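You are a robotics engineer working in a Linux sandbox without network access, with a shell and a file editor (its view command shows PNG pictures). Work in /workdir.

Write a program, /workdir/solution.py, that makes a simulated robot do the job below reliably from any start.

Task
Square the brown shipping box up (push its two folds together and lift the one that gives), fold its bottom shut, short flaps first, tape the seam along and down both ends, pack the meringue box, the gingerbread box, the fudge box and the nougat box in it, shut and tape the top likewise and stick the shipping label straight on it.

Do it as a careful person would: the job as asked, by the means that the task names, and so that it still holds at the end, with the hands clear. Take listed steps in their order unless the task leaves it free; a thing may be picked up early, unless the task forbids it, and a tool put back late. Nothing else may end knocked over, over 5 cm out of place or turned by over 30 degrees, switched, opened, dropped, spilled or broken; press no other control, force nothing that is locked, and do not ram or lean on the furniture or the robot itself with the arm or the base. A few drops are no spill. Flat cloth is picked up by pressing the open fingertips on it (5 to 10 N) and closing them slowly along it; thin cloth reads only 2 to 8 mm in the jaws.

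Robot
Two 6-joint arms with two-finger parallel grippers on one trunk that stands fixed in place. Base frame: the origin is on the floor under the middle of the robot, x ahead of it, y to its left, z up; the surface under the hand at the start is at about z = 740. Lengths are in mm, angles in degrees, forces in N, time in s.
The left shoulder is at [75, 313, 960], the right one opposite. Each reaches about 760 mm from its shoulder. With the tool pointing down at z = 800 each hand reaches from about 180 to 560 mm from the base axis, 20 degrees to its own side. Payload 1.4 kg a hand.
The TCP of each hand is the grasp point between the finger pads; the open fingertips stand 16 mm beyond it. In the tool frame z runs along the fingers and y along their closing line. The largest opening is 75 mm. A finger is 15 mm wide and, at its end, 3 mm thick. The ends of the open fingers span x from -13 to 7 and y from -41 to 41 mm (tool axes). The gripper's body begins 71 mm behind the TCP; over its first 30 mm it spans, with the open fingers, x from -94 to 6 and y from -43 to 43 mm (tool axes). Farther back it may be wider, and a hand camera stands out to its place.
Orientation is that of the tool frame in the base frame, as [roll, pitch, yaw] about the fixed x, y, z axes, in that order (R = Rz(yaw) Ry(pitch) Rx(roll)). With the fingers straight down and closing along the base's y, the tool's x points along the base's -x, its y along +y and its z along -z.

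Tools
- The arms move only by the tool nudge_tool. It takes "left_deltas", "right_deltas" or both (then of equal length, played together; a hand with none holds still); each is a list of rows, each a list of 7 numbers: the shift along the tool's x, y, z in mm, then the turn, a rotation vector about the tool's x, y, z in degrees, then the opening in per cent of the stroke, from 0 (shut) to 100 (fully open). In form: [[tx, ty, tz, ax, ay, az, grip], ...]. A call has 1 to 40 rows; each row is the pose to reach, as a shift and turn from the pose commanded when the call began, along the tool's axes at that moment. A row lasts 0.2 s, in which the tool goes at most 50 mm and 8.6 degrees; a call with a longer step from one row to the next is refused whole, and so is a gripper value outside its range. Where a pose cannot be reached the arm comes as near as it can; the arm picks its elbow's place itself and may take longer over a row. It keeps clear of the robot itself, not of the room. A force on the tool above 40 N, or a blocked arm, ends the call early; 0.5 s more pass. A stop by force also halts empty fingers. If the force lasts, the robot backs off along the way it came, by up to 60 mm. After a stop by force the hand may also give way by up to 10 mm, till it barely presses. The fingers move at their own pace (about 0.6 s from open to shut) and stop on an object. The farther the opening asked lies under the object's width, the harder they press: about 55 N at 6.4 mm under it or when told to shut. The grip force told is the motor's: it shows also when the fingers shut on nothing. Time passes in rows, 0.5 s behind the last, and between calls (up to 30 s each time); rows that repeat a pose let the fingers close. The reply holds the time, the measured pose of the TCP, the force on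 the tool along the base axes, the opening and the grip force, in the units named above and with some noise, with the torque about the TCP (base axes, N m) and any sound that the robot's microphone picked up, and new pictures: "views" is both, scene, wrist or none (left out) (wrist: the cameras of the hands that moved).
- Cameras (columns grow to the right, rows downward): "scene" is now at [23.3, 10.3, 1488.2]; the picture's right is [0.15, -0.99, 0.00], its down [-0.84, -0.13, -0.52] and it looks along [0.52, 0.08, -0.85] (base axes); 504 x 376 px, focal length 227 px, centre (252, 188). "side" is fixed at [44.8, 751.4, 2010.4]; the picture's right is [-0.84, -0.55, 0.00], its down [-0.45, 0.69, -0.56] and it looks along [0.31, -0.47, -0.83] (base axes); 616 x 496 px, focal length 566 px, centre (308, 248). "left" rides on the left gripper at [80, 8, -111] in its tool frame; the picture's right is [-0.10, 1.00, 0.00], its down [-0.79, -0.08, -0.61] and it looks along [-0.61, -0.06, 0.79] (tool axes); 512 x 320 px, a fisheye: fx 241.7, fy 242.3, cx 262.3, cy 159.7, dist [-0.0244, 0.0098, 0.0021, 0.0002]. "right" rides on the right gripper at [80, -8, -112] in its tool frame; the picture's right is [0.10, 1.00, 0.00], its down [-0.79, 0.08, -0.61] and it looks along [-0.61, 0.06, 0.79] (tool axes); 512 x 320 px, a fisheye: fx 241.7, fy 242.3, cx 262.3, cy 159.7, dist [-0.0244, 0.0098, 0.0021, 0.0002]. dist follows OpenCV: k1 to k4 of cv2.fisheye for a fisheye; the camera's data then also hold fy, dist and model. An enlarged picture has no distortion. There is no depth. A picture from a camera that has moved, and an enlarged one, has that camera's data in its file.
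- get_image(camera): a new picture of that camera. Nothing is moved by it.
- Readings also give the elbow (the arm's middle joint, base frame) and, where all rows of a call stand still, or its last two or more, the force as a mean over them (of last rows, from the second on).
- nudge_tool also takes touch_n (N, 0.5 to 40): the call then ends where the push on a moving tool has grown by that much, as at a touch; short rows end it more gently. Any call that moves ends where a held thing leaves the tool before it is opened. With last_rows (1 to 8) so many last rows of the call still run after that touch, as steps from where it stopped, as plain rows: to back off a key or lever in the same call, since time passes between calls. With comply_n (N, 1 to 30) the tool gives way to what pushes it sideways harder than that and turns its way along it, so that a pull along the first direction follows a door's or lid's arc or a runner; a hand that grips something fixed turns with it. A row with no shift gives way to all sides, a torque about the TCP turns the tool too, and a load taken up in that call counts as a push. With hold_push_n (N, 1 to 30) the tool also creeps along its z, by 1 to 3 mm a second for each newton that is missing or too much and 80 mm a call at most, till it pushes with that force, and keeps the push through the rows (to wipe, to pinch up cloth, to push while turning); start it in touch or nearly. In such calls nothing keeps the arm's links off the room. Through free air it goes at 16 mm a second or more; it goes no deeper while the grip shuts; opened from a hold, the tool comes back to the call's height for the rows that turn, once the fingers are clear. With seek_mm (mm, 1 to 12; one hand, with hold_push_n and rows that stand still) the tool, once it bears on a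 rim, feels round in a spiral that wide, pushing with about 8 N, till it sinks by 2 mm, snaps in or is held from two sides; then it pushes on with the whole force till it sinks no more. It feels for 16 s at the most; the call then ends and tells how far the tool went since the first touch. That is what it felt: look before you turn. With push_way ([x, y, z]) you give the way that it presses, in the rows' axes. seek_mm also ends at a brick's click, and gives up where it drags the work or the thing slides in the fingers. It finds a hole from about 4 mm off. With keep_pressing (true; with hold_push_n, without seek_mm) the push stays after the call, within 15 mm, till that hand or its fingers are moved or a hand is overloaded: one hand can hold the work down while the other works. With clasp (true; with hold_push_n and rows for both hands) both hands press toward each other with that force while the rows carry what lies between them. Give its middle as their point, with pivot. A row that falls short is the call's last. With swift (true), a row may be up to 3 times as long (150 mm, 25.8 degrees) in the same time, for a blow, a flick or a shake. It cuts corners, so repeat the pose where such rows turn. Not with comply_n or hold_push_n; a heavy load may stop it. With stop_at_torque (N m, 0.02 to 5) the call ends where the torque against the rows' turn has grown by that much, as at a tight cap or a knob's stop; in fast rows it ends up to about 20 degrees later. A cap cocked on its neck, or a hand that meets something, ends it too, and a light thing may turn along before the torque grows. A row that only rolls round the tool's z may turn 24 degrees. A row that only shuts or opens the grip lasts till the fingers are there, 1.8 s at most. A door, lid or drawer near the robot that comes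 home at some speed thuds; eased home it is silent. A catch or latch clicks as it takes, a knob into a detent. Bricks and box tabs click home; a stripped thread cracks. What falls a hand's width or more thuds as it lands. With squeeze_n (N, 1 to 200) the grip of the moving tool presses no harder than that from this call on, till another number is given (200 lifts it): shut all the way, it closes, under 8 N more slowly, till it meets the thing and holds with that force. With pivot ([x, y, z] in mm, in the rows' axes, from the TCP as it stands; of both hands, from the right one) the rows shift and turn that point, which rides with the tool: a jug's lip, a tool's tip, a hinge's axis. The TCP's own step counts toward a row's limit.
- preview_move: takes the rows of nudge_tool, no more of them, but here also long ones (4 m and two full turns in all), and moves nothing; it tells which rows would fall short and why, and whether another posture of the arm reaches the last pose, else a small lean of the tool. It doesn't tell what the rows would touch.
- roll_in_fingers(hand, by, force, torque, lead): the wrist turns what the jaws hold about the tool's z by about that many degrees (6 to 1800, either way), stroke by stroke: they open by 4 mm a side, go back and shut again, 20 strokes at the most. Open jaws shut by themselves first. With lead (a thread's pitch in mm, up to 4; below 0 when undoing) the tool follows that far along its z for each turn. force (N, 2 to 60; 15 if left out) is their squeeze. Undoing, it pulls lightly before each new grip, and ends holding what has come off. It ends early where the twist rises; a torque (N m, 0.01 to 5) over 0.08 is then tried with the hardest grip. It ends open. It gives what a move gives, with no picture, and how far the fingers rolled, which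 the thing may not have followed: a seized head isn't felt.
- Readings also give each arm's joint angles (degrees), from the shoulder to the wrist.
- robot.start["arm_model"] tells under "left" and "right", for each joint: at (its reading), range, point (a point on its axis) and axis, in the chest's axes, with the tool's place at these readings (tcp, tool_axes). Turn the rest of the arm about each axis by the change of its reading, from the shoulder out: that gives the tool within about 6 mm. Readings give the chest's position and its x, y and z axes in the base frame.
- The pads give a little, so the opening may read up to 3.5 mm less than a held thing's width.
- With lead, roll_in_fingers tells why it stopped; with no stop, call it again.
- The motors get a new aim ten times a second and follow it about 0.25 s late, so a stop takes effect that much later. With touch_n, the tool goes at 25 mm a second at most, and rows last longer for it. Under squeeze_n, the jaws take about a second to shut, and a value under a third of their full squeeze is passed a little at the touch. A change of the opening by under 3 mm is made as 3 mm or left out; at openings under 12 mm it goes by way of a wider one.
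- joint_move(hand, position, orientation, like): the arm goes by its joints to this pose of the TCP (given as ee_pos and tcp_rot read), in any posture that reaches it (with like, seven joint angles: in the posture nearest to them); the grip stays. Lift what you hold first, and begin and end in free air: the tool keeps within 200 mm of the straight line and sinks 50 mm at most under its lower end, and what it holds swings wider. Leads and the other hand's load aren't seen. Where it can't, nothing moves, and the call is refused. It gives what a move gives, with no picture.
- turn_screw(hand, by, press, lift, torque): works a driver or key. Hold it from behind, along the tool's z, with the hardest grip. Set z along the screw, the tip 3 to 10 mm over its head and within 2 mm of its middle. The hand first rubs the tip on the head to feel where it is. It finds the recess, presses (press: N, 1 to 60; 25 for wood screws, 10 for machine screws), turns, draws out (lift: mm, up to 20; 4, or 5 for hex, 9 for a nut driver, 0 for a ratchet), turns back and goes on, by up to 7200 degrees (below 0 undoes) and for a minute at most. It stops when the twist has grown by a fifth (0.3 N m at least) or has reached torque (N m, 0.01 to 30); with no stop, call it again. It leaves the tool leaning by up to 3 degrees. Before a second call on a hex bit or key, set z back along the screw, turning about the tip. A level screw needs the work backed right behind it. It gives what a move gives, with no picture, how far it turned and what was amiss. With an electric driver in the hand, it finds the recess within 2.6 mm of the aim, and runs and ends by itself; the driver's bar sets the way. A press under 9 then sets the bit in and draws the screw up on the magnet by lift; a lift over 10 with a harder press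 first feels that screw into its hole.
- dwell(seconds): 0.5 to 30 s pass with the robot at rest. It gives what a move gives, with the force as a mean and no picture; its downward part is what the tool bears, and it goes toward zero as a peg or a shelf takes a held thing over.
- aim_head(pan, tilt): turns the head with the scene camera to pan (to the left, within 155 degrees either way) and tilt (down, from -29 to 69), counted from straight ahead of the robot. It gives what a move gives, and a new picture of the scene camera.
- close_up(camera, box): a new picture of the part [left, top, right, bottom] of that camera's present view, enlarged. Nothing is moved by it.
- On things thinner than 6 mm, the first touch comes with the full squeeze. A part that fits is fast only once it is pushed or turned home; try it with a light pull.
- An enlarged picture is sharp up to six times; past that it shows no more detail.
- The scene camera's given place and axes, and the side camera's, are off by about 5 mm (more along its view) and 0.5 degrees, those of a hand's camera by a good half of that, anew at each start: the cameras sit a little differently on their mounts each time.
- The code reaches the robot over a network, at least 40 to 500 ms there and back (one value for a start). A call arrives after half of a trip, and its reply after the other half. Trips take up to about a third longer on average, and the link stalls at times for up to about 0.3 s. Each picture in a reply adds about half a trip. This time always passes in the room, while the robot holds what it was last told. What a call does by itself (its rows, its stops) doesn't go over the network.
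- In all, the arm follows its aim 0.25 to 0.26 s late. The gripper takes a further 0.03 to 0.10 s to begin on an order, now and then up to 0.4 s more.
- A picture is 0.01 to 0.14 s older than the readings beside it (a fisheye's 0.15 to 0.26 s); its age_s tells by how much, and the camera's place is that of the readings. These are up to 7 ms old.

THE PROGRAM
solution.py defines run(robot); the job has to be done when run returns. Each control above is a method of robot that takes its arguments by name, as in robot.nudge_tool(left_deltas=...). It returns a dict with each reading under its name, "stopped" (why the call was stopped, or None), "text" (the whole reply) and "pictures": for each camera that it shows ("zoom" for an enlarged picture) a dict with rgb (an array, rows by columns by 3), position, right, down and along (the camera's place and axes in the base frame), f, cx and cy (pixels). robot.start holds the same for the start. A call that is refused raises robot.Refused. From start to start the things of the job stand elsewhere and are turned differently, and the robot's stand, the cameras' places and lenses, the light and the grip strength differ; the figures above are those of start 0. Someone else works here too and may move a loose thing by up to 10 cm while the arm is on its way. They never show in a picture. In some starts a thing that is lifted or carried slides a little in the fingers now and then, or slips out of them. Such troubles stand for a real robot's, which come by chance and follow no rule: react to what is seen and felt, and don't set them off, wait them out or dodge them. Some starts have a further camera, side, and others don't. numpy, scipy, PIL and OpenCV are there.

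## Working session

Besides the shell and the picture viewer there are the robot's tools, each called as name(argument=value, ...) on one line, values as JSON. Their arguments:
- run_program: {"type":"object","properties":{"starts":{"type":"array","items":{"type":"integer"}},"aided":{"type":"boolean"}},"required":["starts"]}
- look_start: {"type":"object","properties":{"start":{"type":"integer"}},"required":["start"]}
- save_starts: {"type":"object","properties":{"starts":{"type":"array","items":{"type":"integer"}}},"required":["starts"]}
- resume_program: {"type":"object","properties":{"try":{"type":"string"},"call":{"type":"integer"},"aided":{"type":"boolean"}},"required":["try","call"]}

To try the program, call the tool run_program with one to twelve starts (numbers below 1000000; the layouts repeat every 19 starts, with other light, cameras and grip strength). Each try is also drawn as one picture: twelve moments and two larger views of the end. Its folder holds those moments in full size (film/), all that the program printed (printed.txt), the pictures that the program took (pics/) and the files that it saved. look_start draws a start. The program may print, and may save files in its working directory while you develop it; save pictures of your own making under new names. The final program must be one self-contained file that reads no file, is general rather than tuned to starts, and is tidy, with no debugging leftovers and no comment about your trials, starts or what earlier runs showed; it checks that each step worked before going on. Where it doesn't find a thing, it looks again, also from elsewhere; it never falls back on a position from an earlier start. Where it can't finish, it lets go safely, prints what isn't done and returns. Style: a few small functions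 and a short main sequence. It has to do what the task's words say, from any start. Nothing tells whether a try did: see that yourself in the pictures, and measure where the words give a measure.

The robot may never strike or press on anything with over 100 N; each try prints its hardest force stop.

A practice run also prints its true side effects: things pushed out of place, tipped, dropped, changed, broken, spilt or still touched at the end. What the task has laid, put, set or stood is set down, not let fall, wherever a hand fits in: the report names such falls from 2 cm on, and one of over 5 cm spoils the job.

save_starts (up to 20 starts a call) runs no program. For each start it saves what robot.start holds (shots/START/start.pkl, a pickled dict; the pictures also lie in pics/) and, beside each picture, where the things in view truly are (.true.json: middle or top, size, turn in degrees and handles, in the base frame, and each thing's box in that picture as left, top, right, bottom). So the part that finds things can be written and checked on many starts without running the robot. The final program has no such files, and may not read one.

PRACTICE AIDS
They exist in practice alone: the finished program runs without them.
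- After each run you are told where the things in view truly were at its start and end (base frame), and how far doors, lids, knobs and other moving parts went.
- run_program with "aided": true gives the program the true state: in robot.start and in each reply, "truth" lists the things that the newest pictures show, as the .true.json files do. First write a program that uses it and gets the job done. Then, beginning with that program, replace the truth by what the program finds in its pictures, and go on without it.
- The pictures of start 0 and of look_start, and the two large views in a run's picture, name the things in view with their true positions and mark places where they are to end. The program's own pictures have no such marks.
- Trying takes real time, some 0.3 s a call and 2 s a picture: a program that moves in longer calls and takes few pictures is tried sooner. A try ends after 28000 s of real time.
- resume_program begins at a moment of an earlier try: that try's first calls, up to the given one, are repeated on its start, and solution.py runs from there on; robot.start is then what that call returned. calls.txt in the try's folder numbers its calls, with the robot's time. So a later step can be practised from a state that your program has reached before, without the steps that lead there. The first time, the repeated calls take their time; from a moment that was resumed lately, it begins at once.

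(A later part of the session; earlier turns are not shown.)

View /workdir/view/a.png

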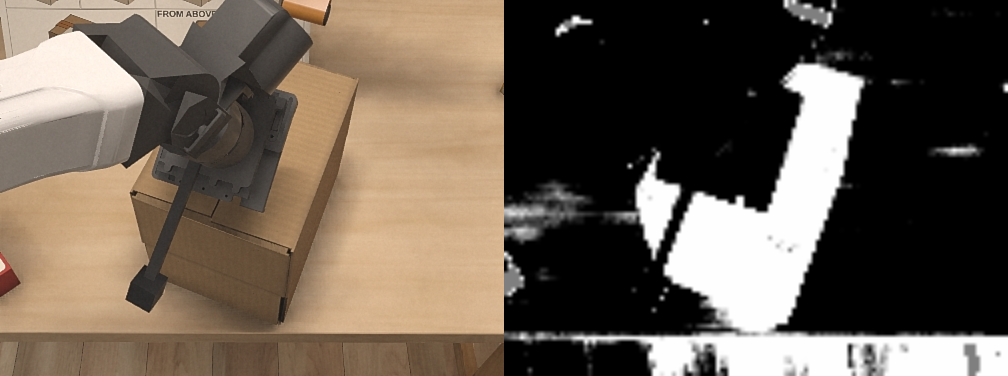

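```bash
cd /workdir; wc -l src/*.py
```

```text
   94 src/a_geom.py
  118 src/b_vision.py
  566 src/c_robot.py
  125 src/d_a_things.py
  154 src/d_b_box.py
  201 src/e_square.py
   74 src/f_clasp.py
  181 src/g_flaps.py
  100 src/h_gun.py
  158 src/i_tape.py
   93 src/j_pack.py
  100 src/k_label.py
   57 src/m_main.py
 2021 total
```

```bash
cd /workdir; cat src/a_geom.py src/c_robot.py
```

```text
"""Square up, tape, pack, close and label a shipping box with two soft arms."""
from collections import namedtuple

import cv2
import numpy as np
from scipy.optimize import least_squares
from scipy.spatial.transform import Rotation

TABLE = 740.0
HANDS = ("left", "right")
X, Y, Z = np.eye(3)
CORNERS = np.array([(x, y, z) for x in (-1, 1) for y in (-1, 1) for z in (-1, 1)])


# ---------------------------------------------------------------- geometry

def unit(v):
    return np.asarray(v, float) / np.linalg.norm(v, axis=-1, keepdims=True)


def frame(origin=(0, 0, 0), axes=np.eye(3)):
    T = np.eye(4)
    T[:3, :3], T[:3, 3] = axes, origin
    return T


def shift(x=0.0, y=0.0, z=0.0):
    return frame((x, y, z))


def turn(axis, degrees, about=(0, 0, 0)):
    R = cv2.Rodrigues(np.radians(np.asarray(axis, float) * degrees))[0]
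    return frame(about - R @ about, R)


def aim(origin, z, x):
    """The frame with this z axis and its x axis as near to x as can be."""
    z = unit(z)
    x = unit(x - z * (z @ x))
    return frame(origin, np.c_[x, np.cross(z, x), z])


def at(T, points):
    return np.asarray(points, float) @ T[:3, :3].T + T[:3, 3]


def inv(T):
    return np.linalg.inv(T)


def rotvec(R):
    return Rotation.from_matrix(R[:3, :3]).as_rotvec(degrees=True)


def apart(A, B):
    """Distance and angle between two frames."""
    return np.linalg.norm(A[:3, 3] - B[:3, 3]), np.linalg.norm(rotvec(inv(A) @ B))


def between(A, B, t):
    T = A @ turn(rotvec(inv(A) @ B), t)
    T[:3, 3] = A[:3, 3] + (B[:3, 3] - A[:3, 3]) * t
    return T


def heading(v):
    return np.degrees(np.arctan2(v[1], v[0]))


def level(degrees):
    return turn(Z, degrees)[:3, 0]


def wrap(degrees, period=360):
    return (degrees + period / 2) % period - period / 2


def sin(degrees):
    return np.sin(np.radians(degrees))


def cos(degrees):
    return np.cos(np.radians(degrees))


def block(T, low, high):
    """A cuboid as (frame at its middle, half sizes), from its corners in the frame T."""
    low, high = np.array(low, float), np.array(high, float)
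    return T @ frame((low + high) / 2), np.abs(high - low) / 2


def placed(T, blocks):
    return [(T @ B, half) for B, half in blocks]


# ---------------------------------------------------------------- the arms

JOINTS = [0, 1, 3, 4, 5, 6]                           # the readings that belong to real joints
STIFFNESS = np.radians([80, 80, 80, 12, 12, 12]) * 1000  # N mm per degree
FRICTION = np.array([0.3, 0.9, 0.9, 0.9, 0.9, 0.7])   # degrees by which a joint trails its command
HOME = np.array([0.0, 0, 90, 0, 90, 0])               # upper arm upright, hand straight ahead
PARKED = np.array([-42.0, 0, 95, 75, 90, 0])
CARRYING = np.array([-35.0, 0, 85, 10, 60, 0])        # parked with the gun
SHOWN = np.array([[26, 54, 48, 79, 90, 35], [-17, 40, 66, 75, 38, -102], [-27, 36, 70, 67, 42, 16],
                  [-39, 6, 125, 54, 45, 1], [1, 1, 103, 76, 90, 44], [8, -23, 131, 43, 36, -66],
                  [6, -43, 159, 13, 36, -87], [44, -10, 153, -38, 56, -68], [24, 21, 115, -27, 39, -56],
                  [20, 30, 90, 35, 50, -30]], float)   # postures in which the head sees both fingertips
TIP = 16.0                                            # a hand's frame lies this far beyond the TCP
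FREE = np.zeros(3)
OTHER, WAYS = {"left": "right", "right": "left"}, {"left": 1, "right": -1}
ROOM = [block(np.eye(4), (100, -900, 0), (1000, 900, TABLE + 75)),   # what lies on the table, and the easel behind
        block(shift(630, 0, TABLE) @ turn(Y, 30), (0, -450, 0), (300, 450, 300))]
TRUNK = [block(np.eye(4), (-100, -425, 0), (152, 425, 853)), block(np.eye(4), (-40, -35, 0), (30, 35, 1600)),
         block(np.eye(4), (-100, -130, 1380), (140, 130, 1600)),
         *(block(shift(y=y), (0, -32, 0), (106, 32, 1000)) for y in (-300, 300))]
BULK = np.array([(-44, 0, -176, 41), (90, 0, -139, 26), *((x, way * y, z, r) for way in (1, -1) for x, y, z, r in (
    (-77, 40, -77, 36), (-7, 45, -68, 32), (-6, 32, -19, 29)))])   # the balls of a hand that the robot keeps off its trunk


class Miss(Exception):
    """A step didn't work."""


def check(condition, trouble):
    if not condition:
        raise Miss(trouble)


def hand(tip, toward=0, pitch=90, roll=0, lean=0):
    """A hand frame whose fingers point along this heading and so far down, leaning to the right.

    Unrolled, the camera is below the hand; a roll of 90 takes it to the left.
    """
    return frame(tip) @ turn(Z, toward) @ turn(X, lean) @ turn(Y, 90 + pitch) @ turn(Z, roll)


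def hand_blocks(T, opening=75):
    """The room that a hand takes up."""
    side = opening / 2
    return [block(T, low, high) for low, high in (
        ((-30, -side - 8, -35), (6, side + 8, 0)), ((-65, -side - 18, -60), (6, side + 18, -35)),
        ((-100, -side - 42, -125), (8, side + 42, -60)), ((-80, -36, -250), (0, 36, -125)),
        ((0, -25, -160), (112, 25, -105)))]


def hand_balls(opening):
    """Balls (x, y, z, radius) that cover a hand."""
    finger = np.array([(0, 1, -4, 5), (-6, 3, -20, 9), (0, 5, -38, 7), (-31, 5, -39, 8), (-45, 8, -55, 10),
                       (-4, 12, -72, 11), (-85, 10, -82, 14)]) + (0, opening / 2, 0, 0)
    side = np.vstack([finger, (-80, 30, -105, 18), (-45, 30, -105, 18), (-10, 30, -105, 18)])
    return np.vstack([side, side * (1, -1, 1, 1), (-45, 0, -140, 40), (25, 0, -150, 10), (50, 0, -145, 10),
                      (88, 0, -130, 26)])


def carried(T, balls):
    return np.c_[at(T, balls[:, :3]), balls[:, 3]]


def clearance(balls, blocks):
    """The least gap between balls and blocks; below 0 where they overlap."""
    gaps = [np.inf]
    for T, half in blocks:
        d = np.abs((balls[:, :3] - T[:3, 3]) @ T[:3, :3]) - half
        gaps.append((np.linalg.norm(np.maximum(d, 0), axis=1) + np.minimum(d.max(1), 0) - balls[:, 3]).min())
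    return min(gaps)


def spacing(balls, others):
    """The least gap between two sets of balls."""
    return (np.linalg.norm(balls[:, None, :3] - others[:, :3], axis=2) - balls[:, 3:] - others[:, 3]).min()


def easiest(options, trouble):
    """The earliest of the options that gives about as little trouble as any."""
    best = (np.inf, None)
    for i, option in enumerate(options):
        if best[0] > 8 * i / len(options):
            best = min(best, (trouble(option) + 8 * i / len(options), i))
    log("easiest", best[1], [o for o in options[best[1]] if np.ndim(o) == 0] if isinstance(options[0], tuple) else options[best[1]] if np.ndim(options[0]) == 0 else "", round(best[0], 1))
    return options[best[1]]


class Arm:
    """One arm: its geometry, how far it truly is from its readings, and what it was last told."""

    def __init__(self, start, side):
        model, chest = start["arm_model"][side], np.array(start["chest position"])
        self.zero, self.limits = np.array(model["at"])[JOINTS], (np.array(model["range"])[JOINTS] + (1, -1)).T
        self.limits[0, 2] = 16                        # the elbow is never told to go quite straight
        self.pivots, self.axes = np.array(model["point"])[JOINTS] + chest, unit(np.array(model["axis"])[JOINTS])
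        self.tool = aim(model["tcp"] + chest, *np.array(model["tool_axes"])[[2, 0]])
        self.home = self.chain(HOME)
        self.error = np.zeros(9)                      # joint offsets and a shift of the shoulder
        self.read = self.goal = self.told = np.array(start[side + "_joint angles"])[JOINTS]
        self.lead, self.bias = np.zeros(6), np.zeros(6)
        self.push, self.trim, self.grip = np.zeros(3), np.zeros(3), 100.0
        self.camera = moved(inv(self.chain(self.read)[0]), start["pictures"][side])
        self.borne, self.middle, self.margin, self.adrift = 0, FREE, 13, False
        self.hold()

    def hold(self, name=None, grasp=np.eye(4), balls=(), weight=0, middle=FREE, point=FREE):
        """Note what the hand holds, and in which grasp.

        In the thing's frame, balls cover it, its weight acts at middle, and it pushes at point.
        """
        self.thing, self.grasp, self.held = name, grasp, carried(inv(grasp), np.reshape(balls, (-1, 4)))
        self.weight, self.point = weight, at(inv(grasp), point)
        if weight:
            self.middle = at(inv(grasp), middle)

    def chain(self, q):
        """The TCP's frame, the joints' places and their axes, as the robot reckons them."""
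        T, pivots, axes = np.eye(4), [], []
        for pivot, axis, angle in zip(self.pivots, self.axes, q - self.zero):
            pivots.append(at(T, pivot))
            axes.append(T[:3, :3] @ axis)
            T = T @ turn(axis, angle, pivot)
        return T @ self.tool, np.array(pivots), np.array(axes)

    def pose(self, q):
        """Where the hand truly is at these readings."""
        return frame(self.error[6:]) @ self.chain(q + self.error[:6])[0] @ shift(z=TIP)

    def jacobian(self, q, point):
        """How far a point of the hand moves for a degree of each joint."""
        T, pivots, axes = self.chain(q + self.error[:6])
        return np.radians(np.cross(axes, at(T, TIP * Z + point) - pivots)).T

    def solve(self, T):
        """The readings that put the hand at T, and by how much T lies beyond the arm's length."""
        home, (base, shoulder, elbow, pitch, yaw, roll), axes = self.home
        motion, hand_way = frame(-self.error[6:]) @ T @ inv(home @ shift(z=TIP)), axes[0, 2]
        wrist = at(motion, (yaw[0], roll[1], roll[2])) - base
        down, left, spin = Rotation.from_matrix((turn(Z, -heading(wrist)) @ motion)[:3, :3]).as_euler("YZX", True)
        upper, fore, span = (complex(v[0], v[2]) for v in (
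            elbow - shoulder, pitch - elbow, (np.hypot(*wrist[:2]), 0, wrist[2]) + base - shoulder
            - (yaw - pitch)[0] * np.array([cos(down), 0, -sin(down)])))
        bend = np.arccos(np.clip((abs(span) ** 2 - abs(upper) ** 2 - abs(fore) ** 2) / abs(2 * upper * fore), -1, 1))
        first = np.angle((abs(upper) + abs(fore) * np.exp(-1j * bend)) * upper / span, True)
        second = np.degrees(bend) + np.angle(fore / upper, True)
        q = HOME + (hand_way * heading(wrist), first, second, down - first - second, -hand_way * left, hand_way * spin)
        return q - self.error[:6], max(abs(span) - abs(upper) - abs(fore) + 4, 0)

    def joints(self, T):
        """The readings that bring the hand to T, or nearly so."""
        q, beyond = self.solve(T)
        near = np.clip(q, *self.limits)
        if beyond > 2 or (near != q).any(): unreach("", round(beyond), q)
        check(beyond < 30 and np.abs(near - q).max() < 20, "an arm can't get there")
        return near

    def effort(self, A, B):
        """How long a move is, in millimetres or what takes as long in turns of the hand and the joints."""
        far, angle = apart(A, B)
        return max(far, 5 * angle, 6 * np.abs(self.solve(A)[0] - self.solve(B)[0]).max())

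    def leeway(self, q):
        """How far the hand and what it holds stay from the trunk."""
        return clearance(carried(self.chain(q)[0] @ shift(z=TIP), np.vstack([BULK, self.held])), TRUNK)

    def strain(self, path):
        """How ill a list of poses suits the arm: 0 if all are easy, over 14 if one can't be reached."""
        worst = 0
        for T in np.reshape(path, (-1, 4, 4)):
            q, beyond = self.solve(T)
            room = np.minimum(q - self.limits[0], self.limits[1] - q).min()
            worst = max(worst, beyond + max(13 - room, 0) + max(self.margin - self.leeway(q), 0))
        return worst

    def give(self, q):
        """How far the soft joints must be told beyond q to bear the load and push as wanted."""
        torques = self.push @ self.jacobian(q, self.point) + self.borne * self.jacobian(q, self.middle)[2]
        return np.degrees(torques) / STIFFNESS

    def firmer(self, most):
        """The push, up to most, that takes up the better part of what the tip lags behind its goal."""
        J = self.jacobian(self.goal, self.point)
        softness = J * np.degrees(1 / STIFFNESS) @ J.T + np.eye(3)
        push = self.push + 0.8 * np.linalg.solve(softness, at(self.pose(self.goal) - self.pose(self.read), self.point))
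        return push * min(1, most / (np.linalg.norm(push) + 1e-9))

    def catch_up(self, force, most):
        """Trim the push, up to most, by what the tip lags behind its goal across the force; returns that lag."""
        J = self.jacobian(self.goal, self.point)
        across = np.eye(3) - np.outer(force, force) / (force @ force + 1e-9)
        lag = across @ at(self.pose(self.goal) - self.pose(self.read), self.point)
        self.trim = across @ (self.trim + 0.7 * np.linalg.solve(J * np.degrees(1 / STIFFNESS) @ J.T + np.eye(3), lag))
        self.trim *= min(1, most / (np.linalg.norm(self.trim) + 1e-9))
        return np.linalg.norm(lag)

    def command(self, q):
        """The command that brings the arm to q, ahead of it by the joints' friction."""
        self.lead, self.goal = np.clip(self.lead + 6 * (q - self.goal), -FRICTION, FRICTION), q
        return np.clip(q + self.lead + self.bias + self.give(q), *self.limits)

    def balls(self, q, opening=None):
        T, pivots, _ = self.chain(q + self.error[:6])
        links = np.vstack([np.linspace(pivots[1:3], pivots[2:4], 7).reshape(-1, 3), pivots[4:]])
        own = carried(T @ shift(z=TIP), np.vstack([hand_balls(0.75 * self.grip if opening is None else opening), self.held]))
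        return carried(frame(self.error[6:]), np.vstack([np.c_[links, np.full(len(links), 44)], own]))

    def blocks(self):
        pivots = self.chain(self.read + self.error[:6])[1] + self.error[6:]
        links = [block(aim(a, b - a, X + Y), (-42, -42, -35), (42, 42, np.linalg.norm(b - a) + 35))
                 for a, b in zip(pivots[1:5], pivots[2:])]
        return links + hand_blocks(self.pose(self.read), 0.75 * self.grip)


class Rig:
    """The robot, moved by true poses of its fingertips."""

    def __init__(self, robot):
        self.robot, self.last = robot, robot.start
        self.arms = {side: Arm(robot.start, side) for side in HANDS}
        self.camera, self.camera_error = robot.start["pictures"]["scene"], np.eye(4)
        self.places, self.shapes, self.rooms = {}, {}, {}   # by name, a thing's frame, its shape and the blocks round it
        self.sounds, self.berths = "", list(BERTHS)
        self.lifting = self.taken = None                    # the grasp that lifted the gun, and the pose that took a sweet

    def remember(self, name, T, shape, room=None):
        self.places[name], self.shapes[name], self.rooms[name] = T, shape, placed(T, room or shape.solids)
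        return T

    def around(self, *but):
        """The blocks round the things on the table."""
        return [b for name, blocks in self.rooms.items() if name not in but for b in blocks]

    def note(self, reply):
        self.last = reply
        self.sounds += "".join(line for line in reply["text"].splitlines() if "heard" in line)
        for side, arm in self.arms.items():
< truncated lines 332-381 >
...arm.told = part[-1]
            reply = self.note(self.robot.nudge_tool(**deltas, **options))
            if reply["stopped"] or "short" in reply["text"]:
                log("STOP", reply["stopped"], [line for line in reply["text"].splitlines() if "short" in line], [(self.arms[h].goal, self.arms[h].told - self.arms[h].read, reply[h + "_force"]) for h in rows])
                for side in rows:
                    self.arms[side].margin += 4 * (self.arms[side].leeway(self.arms[side].read) < 30)
                    self.anchor(side)
                raise Miss(reply["stopped"] or "an arm can't get there")

    def move(self, paths, speed=150, push=None):
        """Take the hands through their lists of poses, straight from one to the next, at speed mm/s.

        push gives for a hand the force that its tip is to exert by the end of the first leg.
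        """
        self.take_up()
        paths = {side: [self.goal(side), *np.reshape(path, (-1, 4, 4))] for side, path in paths.items()}
        commands = {side: [] for side in paths}
        for leg in zip(*(zip(path, path[1:]) for path in paths.values())):
            size = max(self.arms[side].effort(*ends) for side, ends in zip(paths, leg))
            count = max(int(size / (0.2 * speed)) + 1, 4 if push else 1)
            for side, ends in zip(paths, leg):
                arm = self.arms[side]
                pushes = np.linspace(arm.push, (push or {}).get(side, arm.push), count + 1)
                for i in range(1, count + 1):
                    arm.push = pushes[i]
                    commands[side].append(arm.command(arm.joints(between(*ends, i / count))))
            push = None
        self.play(commands)

    def reach(self, poses, forces=None, most=6, within=3, speed=40):
        """Move to poses, pushing up to most newtons harder till the tips are within so many mm of them.

        forces gives for a hand the force with which it bears on the work: that way the work stops it.
        """
        forces = {side: np.array((forces or {}).get(side, FREE), float) for side in poses}
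        for _ in range(4):
            self.move(poses, speed, {side: forces[side] + self.arms[side].trim for side in poses})
            if max([self.arms[side].catch_up(forces[side], most) for side in poses]) < within:
                return True
        return False

    def touch(self, poses):
        """Lower the hands step by step till they stall on what lies at about these poses; returns how far above those."""
        heights, before = {}, dict.fromkeys(poses, np.inf)
        for z in range(-4, -35, -6):
            going = {side: T for side, T in poses.items() if side not in heights}
            self.move({side: [shift(z=z) @ T] * 2 for side, T in going.items()}, 30)
            for side, T in going.items():
                height = self.pose(side)[2, 3] - T[2, 3]
                if height > z + 7 and height > before[side] - 2:
                    heights[side] = height
                before[side] = height
            if len(heights) == len(poses):
                self.move({side: shift(z=heights[side]) @ T for side, T in poses.items()}, 30)
                log("touch", z, {side: round(float(h), 1) for side, h in heights.items()})
                return heights
        raise Miss("the fingers touch nothing")

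    def bear(self, poses, forces):
        """Push on what lies at about these poses, and stay where that stops the hands; returns their shifts from the poses."""
        self.move(poses, 30, {side: forces[side] * Z / 2 for side in poses})
        self.move({side: [T] * 2 for side, T in poses.items()}, 30, forces)
        shifts = {side: frame(self.pose(side)[:3, 3] - T[:3, 3]) for side, T in poses.items()}
        log("bear", {side: S[:3, 3] for side, S in shifts.items()})
        self.move({side: shifts[side] @ T for side, T in poses.items()}, 30)
        return shifts

    def press(self, side, force):
        """Stay, and push with this force."""
        self.arms[side].trim = FREE
        self.move({side: self.goal(side)}, push={side: force})

    def ease(self, paths, speed=60):
        """Move, and stop pushing."""
        for side in paths:
            self.arms[side].trim = FREE
        self.move(paths, speed, dict.fromkeys(paths, FREE))

    def trouble(self, side, poses, blocks, opening):
        """How ill these poses suit the arm, and how much too near to the blocks they take it."""
        arm = self.arms[side]
        gap = min(clearance(arm.balls(arm.solve(T)[0], opening), blocks) for T in poses)
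        return arm.strain(poses) + max(12 - gap, 0)

    def swing(self, postures):
        """Take the arms to these joint angles, each joint at an even pace."""
        count = int(max(np.abs(q - self.arms[side].goal).max() for side, q in postures.items()) / 6) + 1
        steps = {side: np.linspace(self.arms[side].goal, q, count + 1)[1:] for side, q in postures.items()}
        self.play({side: [self.arms[side].command(q) for q in steps[side]] for side in steps})

    def route(self, side, end):
        """Joint angles on the way to end that keep clear of the things, the other arm and the trunk."""
        arm, other = self.arms[side], self.arms[OTHER[side]]
        blocks, others = ROOM + self.around(), other.balls(other.goal)

        def gap(q):
            balls = arm.balls(q)
            return min(clearance(balls, blocks), spacing(balls, others) - 10, arm.leeway(q) + 5)

        def steps(vias):
            stops = [arm.goal, *vias, end]
            return np.vstack([np.linspace(a, b, int(np.abs(b - a).max() / 5) + 2)[1:] for a, b in zip(stops, stops[1:])])

        def cost(vias):
            path = steps(vias)
            gone = np.cumsum(np.abs(np.diff(path, axis=0, prepend=[arm.goal]))[:, :4].max(1))
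            wanted = np.minimum(30, np.minimum(first + gone, last + gone[-1] - gone)) - 3
            return sum(max(want - gap(q), 0) for want, q in zip(wanted, path)), len(path)

        first, last, random = gap(arm.goal), gap(end), np.random.default_rng(0)
        line, best = np.linspace(arm.goal, end, 6)[[1, 4]], ((np.inf, 0), None)
        for i in range(150):
            vias = line - 9 * i * np.array([0, 1, 0, -0.5, 0, 0]) if i < 5 else best[1] + random.normal(0, 7, (2, 6))
            vias = np.clip(vias, *arm.limits)
            best = min(best, (cost(vias), vias), key=lambda b: b[0][0] + b[0][1] / 4)
            if best[0][0] < 4:
                break
        if i > 5: log("route", side, i, best[0], first, last)
        return steps(best[1])

    def travel(self, targets):
        """Take each hand in turn through free air to a pose, or to joint angles."""
        self.take_up()
        for side, target in targets.items():
            arm = self.arms[side]
            end = arm.joints(target) if np.ndim(target) == 2 else target
            arm.push = arm.trim = FREE
            self.play({side: [arm.command(q) for q in self.route(side, end)]})

    def parked(self, side):
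        return CARRYING if self.arms[side].thing == GUN else PARKED

    def busy(self, sides):
        return [side for side in sides if np.abs(self.arms[side].goal - self.parked(side)).max() > 3]

    def park(self, *sides):
        for side in self.busy(sides or HANDS):
            self.travel({side: self.parked(side)})
            if self.arms[side].adrift:
                self.anchor(side)

    def withdraw(self):
        """Stop pushing, let go of all that isn't carried, lift the hands clear and park them."""
        busy = self.busy(HANDS)
        for side in reversed(busy):
            arm = self.arms[side]
            if self.opening(side) < 8 and arm.thing != LABEL:
                arm.hold()
            arm.goal = arm.read
            self.ease({side: self.pose(side)})
        for side in sorted(busy, key=lambda side: self.arms[side].weight):
            arm, T = self.arms[side], self.pose(side)
            if not arm.thing:
                self.grip({side: min(self.opening(side) + 16, 75)})
            T = T @ shift(z=-50 * (T[2, 2] > -0.65 and not arm.thing))
            rises = np.linspace(np.clip(TABLE + 290 - T[2, 3], 40, 260), 0, 9)
            rise = next((z for z in rises if arm.strain(shift(z=z) @ T) < 10), 0)
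            self.ease({side: [T, shift(z=rise) @ T]}, 90)
            self.park(side)

    def settle(self, *sides):
        """In free air, correct the commands till the hands stand where they should."""
        for tries in range(4):
            commands = {}
            for side in sides:
                arm = self.arms[side]
                miss, far = arm.goal - arm.read, apart(self.pose(side), self.goal(side))[0]
                if far > 9 and tries > 1:
                    arm.bias = np.zeros(6)
                    raise Miss(f"something is in the way of the {side} hand")
                if far > 1.5 or np.abs(miss).max() > 0.7:
                    off = np.abs(miss) > 0.15
                    lead = np.where(off, FRICTION * np.sign(miss), arm.lead)
                    q = arm.told + off * (miss + 0.8 * (lead - arm.lead) * (lead * arm.lead <= 0))
                    arm.lead, arm.bias = lead, q - arm.goal - lead - arm.give(arm.goal)
                    commands[side] = [np.clip(q, *arm.limits)] * 2
            if not commands:
                return
            self.play(commands)

    def grip(self, openings, squeeze=200):
        """Open or shut the fingers to so many millimetres."""
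        for side, opening in openings.items():
            self.arms[side].grip = float(np.clip(opening / 0.75, 0, 100))
        self.play({side: [self.arms[side].told] * 4 for side in openings}, squeeze_n=squeeze)

    def rest(self, seconds=0.6):
        self.note(self.robot.dwell(seconds=seconds))

    def look(self, point, radius, side=None):
        """A close-up of what lies within radius of a point, from the head or from the hand on one side."""
        point, error, view = np.array(point, float), self.camera_error, moved(self.camera_error, self.camera)
        if side:
            arm, tcp = self.arms[side], self.pose(side) @ shift(z=-TIP)
            error, view = tcp @ inv(arm.chain(arm.read)[0]), moved(tcp, arm.camera)
        size, pixel = np.array(view["rgb"].shape[1::-1]), project(view, point)
        half = np.minimum(size / size[1] * radius * scale(view, point), size / 2).astype(int)
        if side:
            off = (pixel - size / 2) / view["f"]
            pixel = size / 2 + view["f"] * unit(off) * np.arctan(np.linalg.norm(off))
        middle = np.clip(pixel, half, size - half).astype(int)
        reply = self.robot.close_up(camera=side or "scene", box=np.r_[middle - half, middle + half].tolist())
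        return moved(error, reply["pictures"]["zoom"])

    def blocks(self):
        """The parts of the robot that may hide something from the head."""
        return [block(np.eye(4), (0, -420, 0), (168, 420, 835))] + [b for arm in self.arms.values() for b in arm.blocks()]


# ---------------------------------------------------------------- calibration

def finger_corners(side, opening):
    """The corners of the last 36 mm of a finger in the hand's frame: four at its tip, then four behind."""
    section = np.array([[5, 0, 0], [-6, 0, 0], [5, 2.5, 0], [-6, 2, 0],
                        [5.5, 0, -36], [-37, 0, -36], [5.5, 9.5, -36], [-37, 9, -36]])
    return (section + (0, opening / 2, 0)) * (1, side, 1)


def finger_match(picture, corners, reach):
    """How well a dark finger with these corners fits, for every shift of up to reach pixels."""
    pixels = project(picture, corners)
    low = np.floor(pixels.min(0)).astype(int) - 8
    size = np.ceil(pixels.max(0)).astype(int) + 8 - low
    shape, root = np.zeros(size[::-1] * 3, np.uint8), np.ones(size[::-1], np.uint8)
    cv2.fillConvexPoly(shape, cv2.convexHull((((pixels - low) * 3 + 1) * 16).astype(np.int32)), 255, shift=4)
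    cv2.fillConvexPoly(root, cv2.convexHull((pixels[4:] - low).astype(np.int32)), 0)
    shape = cv2.GaussianBlur(cv2.resize(shape, tuple(size), interpolation=cv2.INTER_AREA) / 255, (0, 0), 1)
    weight = np.clip(cv2.distanceTransform(root, cv2.DIST_L2, 3) / 8 - 0.5, 0, 1)
    outline = (-np.dstack(np.gradient(shape)) * weight[..., None]).astype(np.float32)
    slope = np.dstack(np.gradient(cv2.GaussianBlur(np.log(picture["rgb"].max(2) + np.float32(10)), (0, 0), 0.8)))
    slope /= np.linalg.norm(slope, axis=2, keepdims=True) + 0.1
    window = cv2.warpAffine(slope, np.c_[np.eye(2), reach - low], tuple(size + 2 * reach))
    return cv2.matchTemplate(window, outline, cv2.TM_CCORR) / np.linalg.norm(outline, axis=2).sum()


def find_fingertips(picture, T, opening, reach, slack):
    """The pixels of both fingertips, sought within reach mm of the pose T; None if they don't show."""
    reach, slack = (int(mm * scale(picture, T[:3, 3])) for mm in (reach, slack))
    fingers = [at(T, finger_corners(side, opening)) for side in (-1, 1)]
    fits = [finger_match(picture, corners, reach + slack) for corners in fingers]
    both = sum(cv2.dilate(fit, np.ones((2 * slack + 1,) * 2)) for fit in fits)[slack:-slack, slack:-slack]
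    u, v = cv2.minMaxLoc(cv2.GaussianBlur(both, (0, 0), 2))[3]
    peaks = [cv2.minMaxLoc(fit[v:v + 2 * slack + 1, u:u + 2 * slack + 1]) for fit in fits]
    if min(peak[1] for peak in peaks) < 0.33:
        return None
    return np.array([project(picture, corners[:4].mean(0)) + peak[3] + (u, v) - reach - slack
                     for corners, peak in zip(fingers, peaks)])


def fit_arm(arm, views):
    """Find an arm's errors from (readings, opening, picture) views of its fingertips; True if they agree."""
    def misses(error):
        arm.error, found = error, []
        for q, opening, picture, pixels in seen:
            tips = at(arm.pose(q), [finger_corners(side, opening)[:4].mean(0) for side in (-1, 1)])
            miss = (project(picture, tips) - pixels) / scale(picture, tips[0])
            found += [miss.mean(0), (miss[0] - miss[1]) / 0.6]
        return np.concatenate(found + [error / (1, 1.5, 1.5, 4, 3, 3, 20, 10, 8)])

    for reach, slack in ((38, 5), (12, 3), (4, 2)):
        seen = [(q, opening, picture, find_fingertips(picture, arm.pose(q), opening, reach, slack))
                for q, opening, picture in views]
        seen = [view for view in seen if view[3] is not None]
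        fit = least_squares(misses, arm.error, loss="soft_l1")
        arm.error = fit.x
    log("cal", len(seen), fit.fun[:-9].std(), fit.x)
    return len(seen) >= 6 and np.median(np.abs(fit.fun)) < 1.5


def calibrate(rig, side):
    """Show a hand to the head in several postures, and learn how far it is from its readings."""
    views = []
    rig.grip({side: 75})
    for q in SHOWN:
        rig.swing({side: q})
        rig.rest()
        views.append((rig.arms[side].read, rig.opening(side), rig.look(rig.pose(side)[:3, 3], 80)))
    rig.swing({side: PARKED})
    check(fit_arm(rig.arms[side], views), f"the {side} fingertips can't be made out")
```

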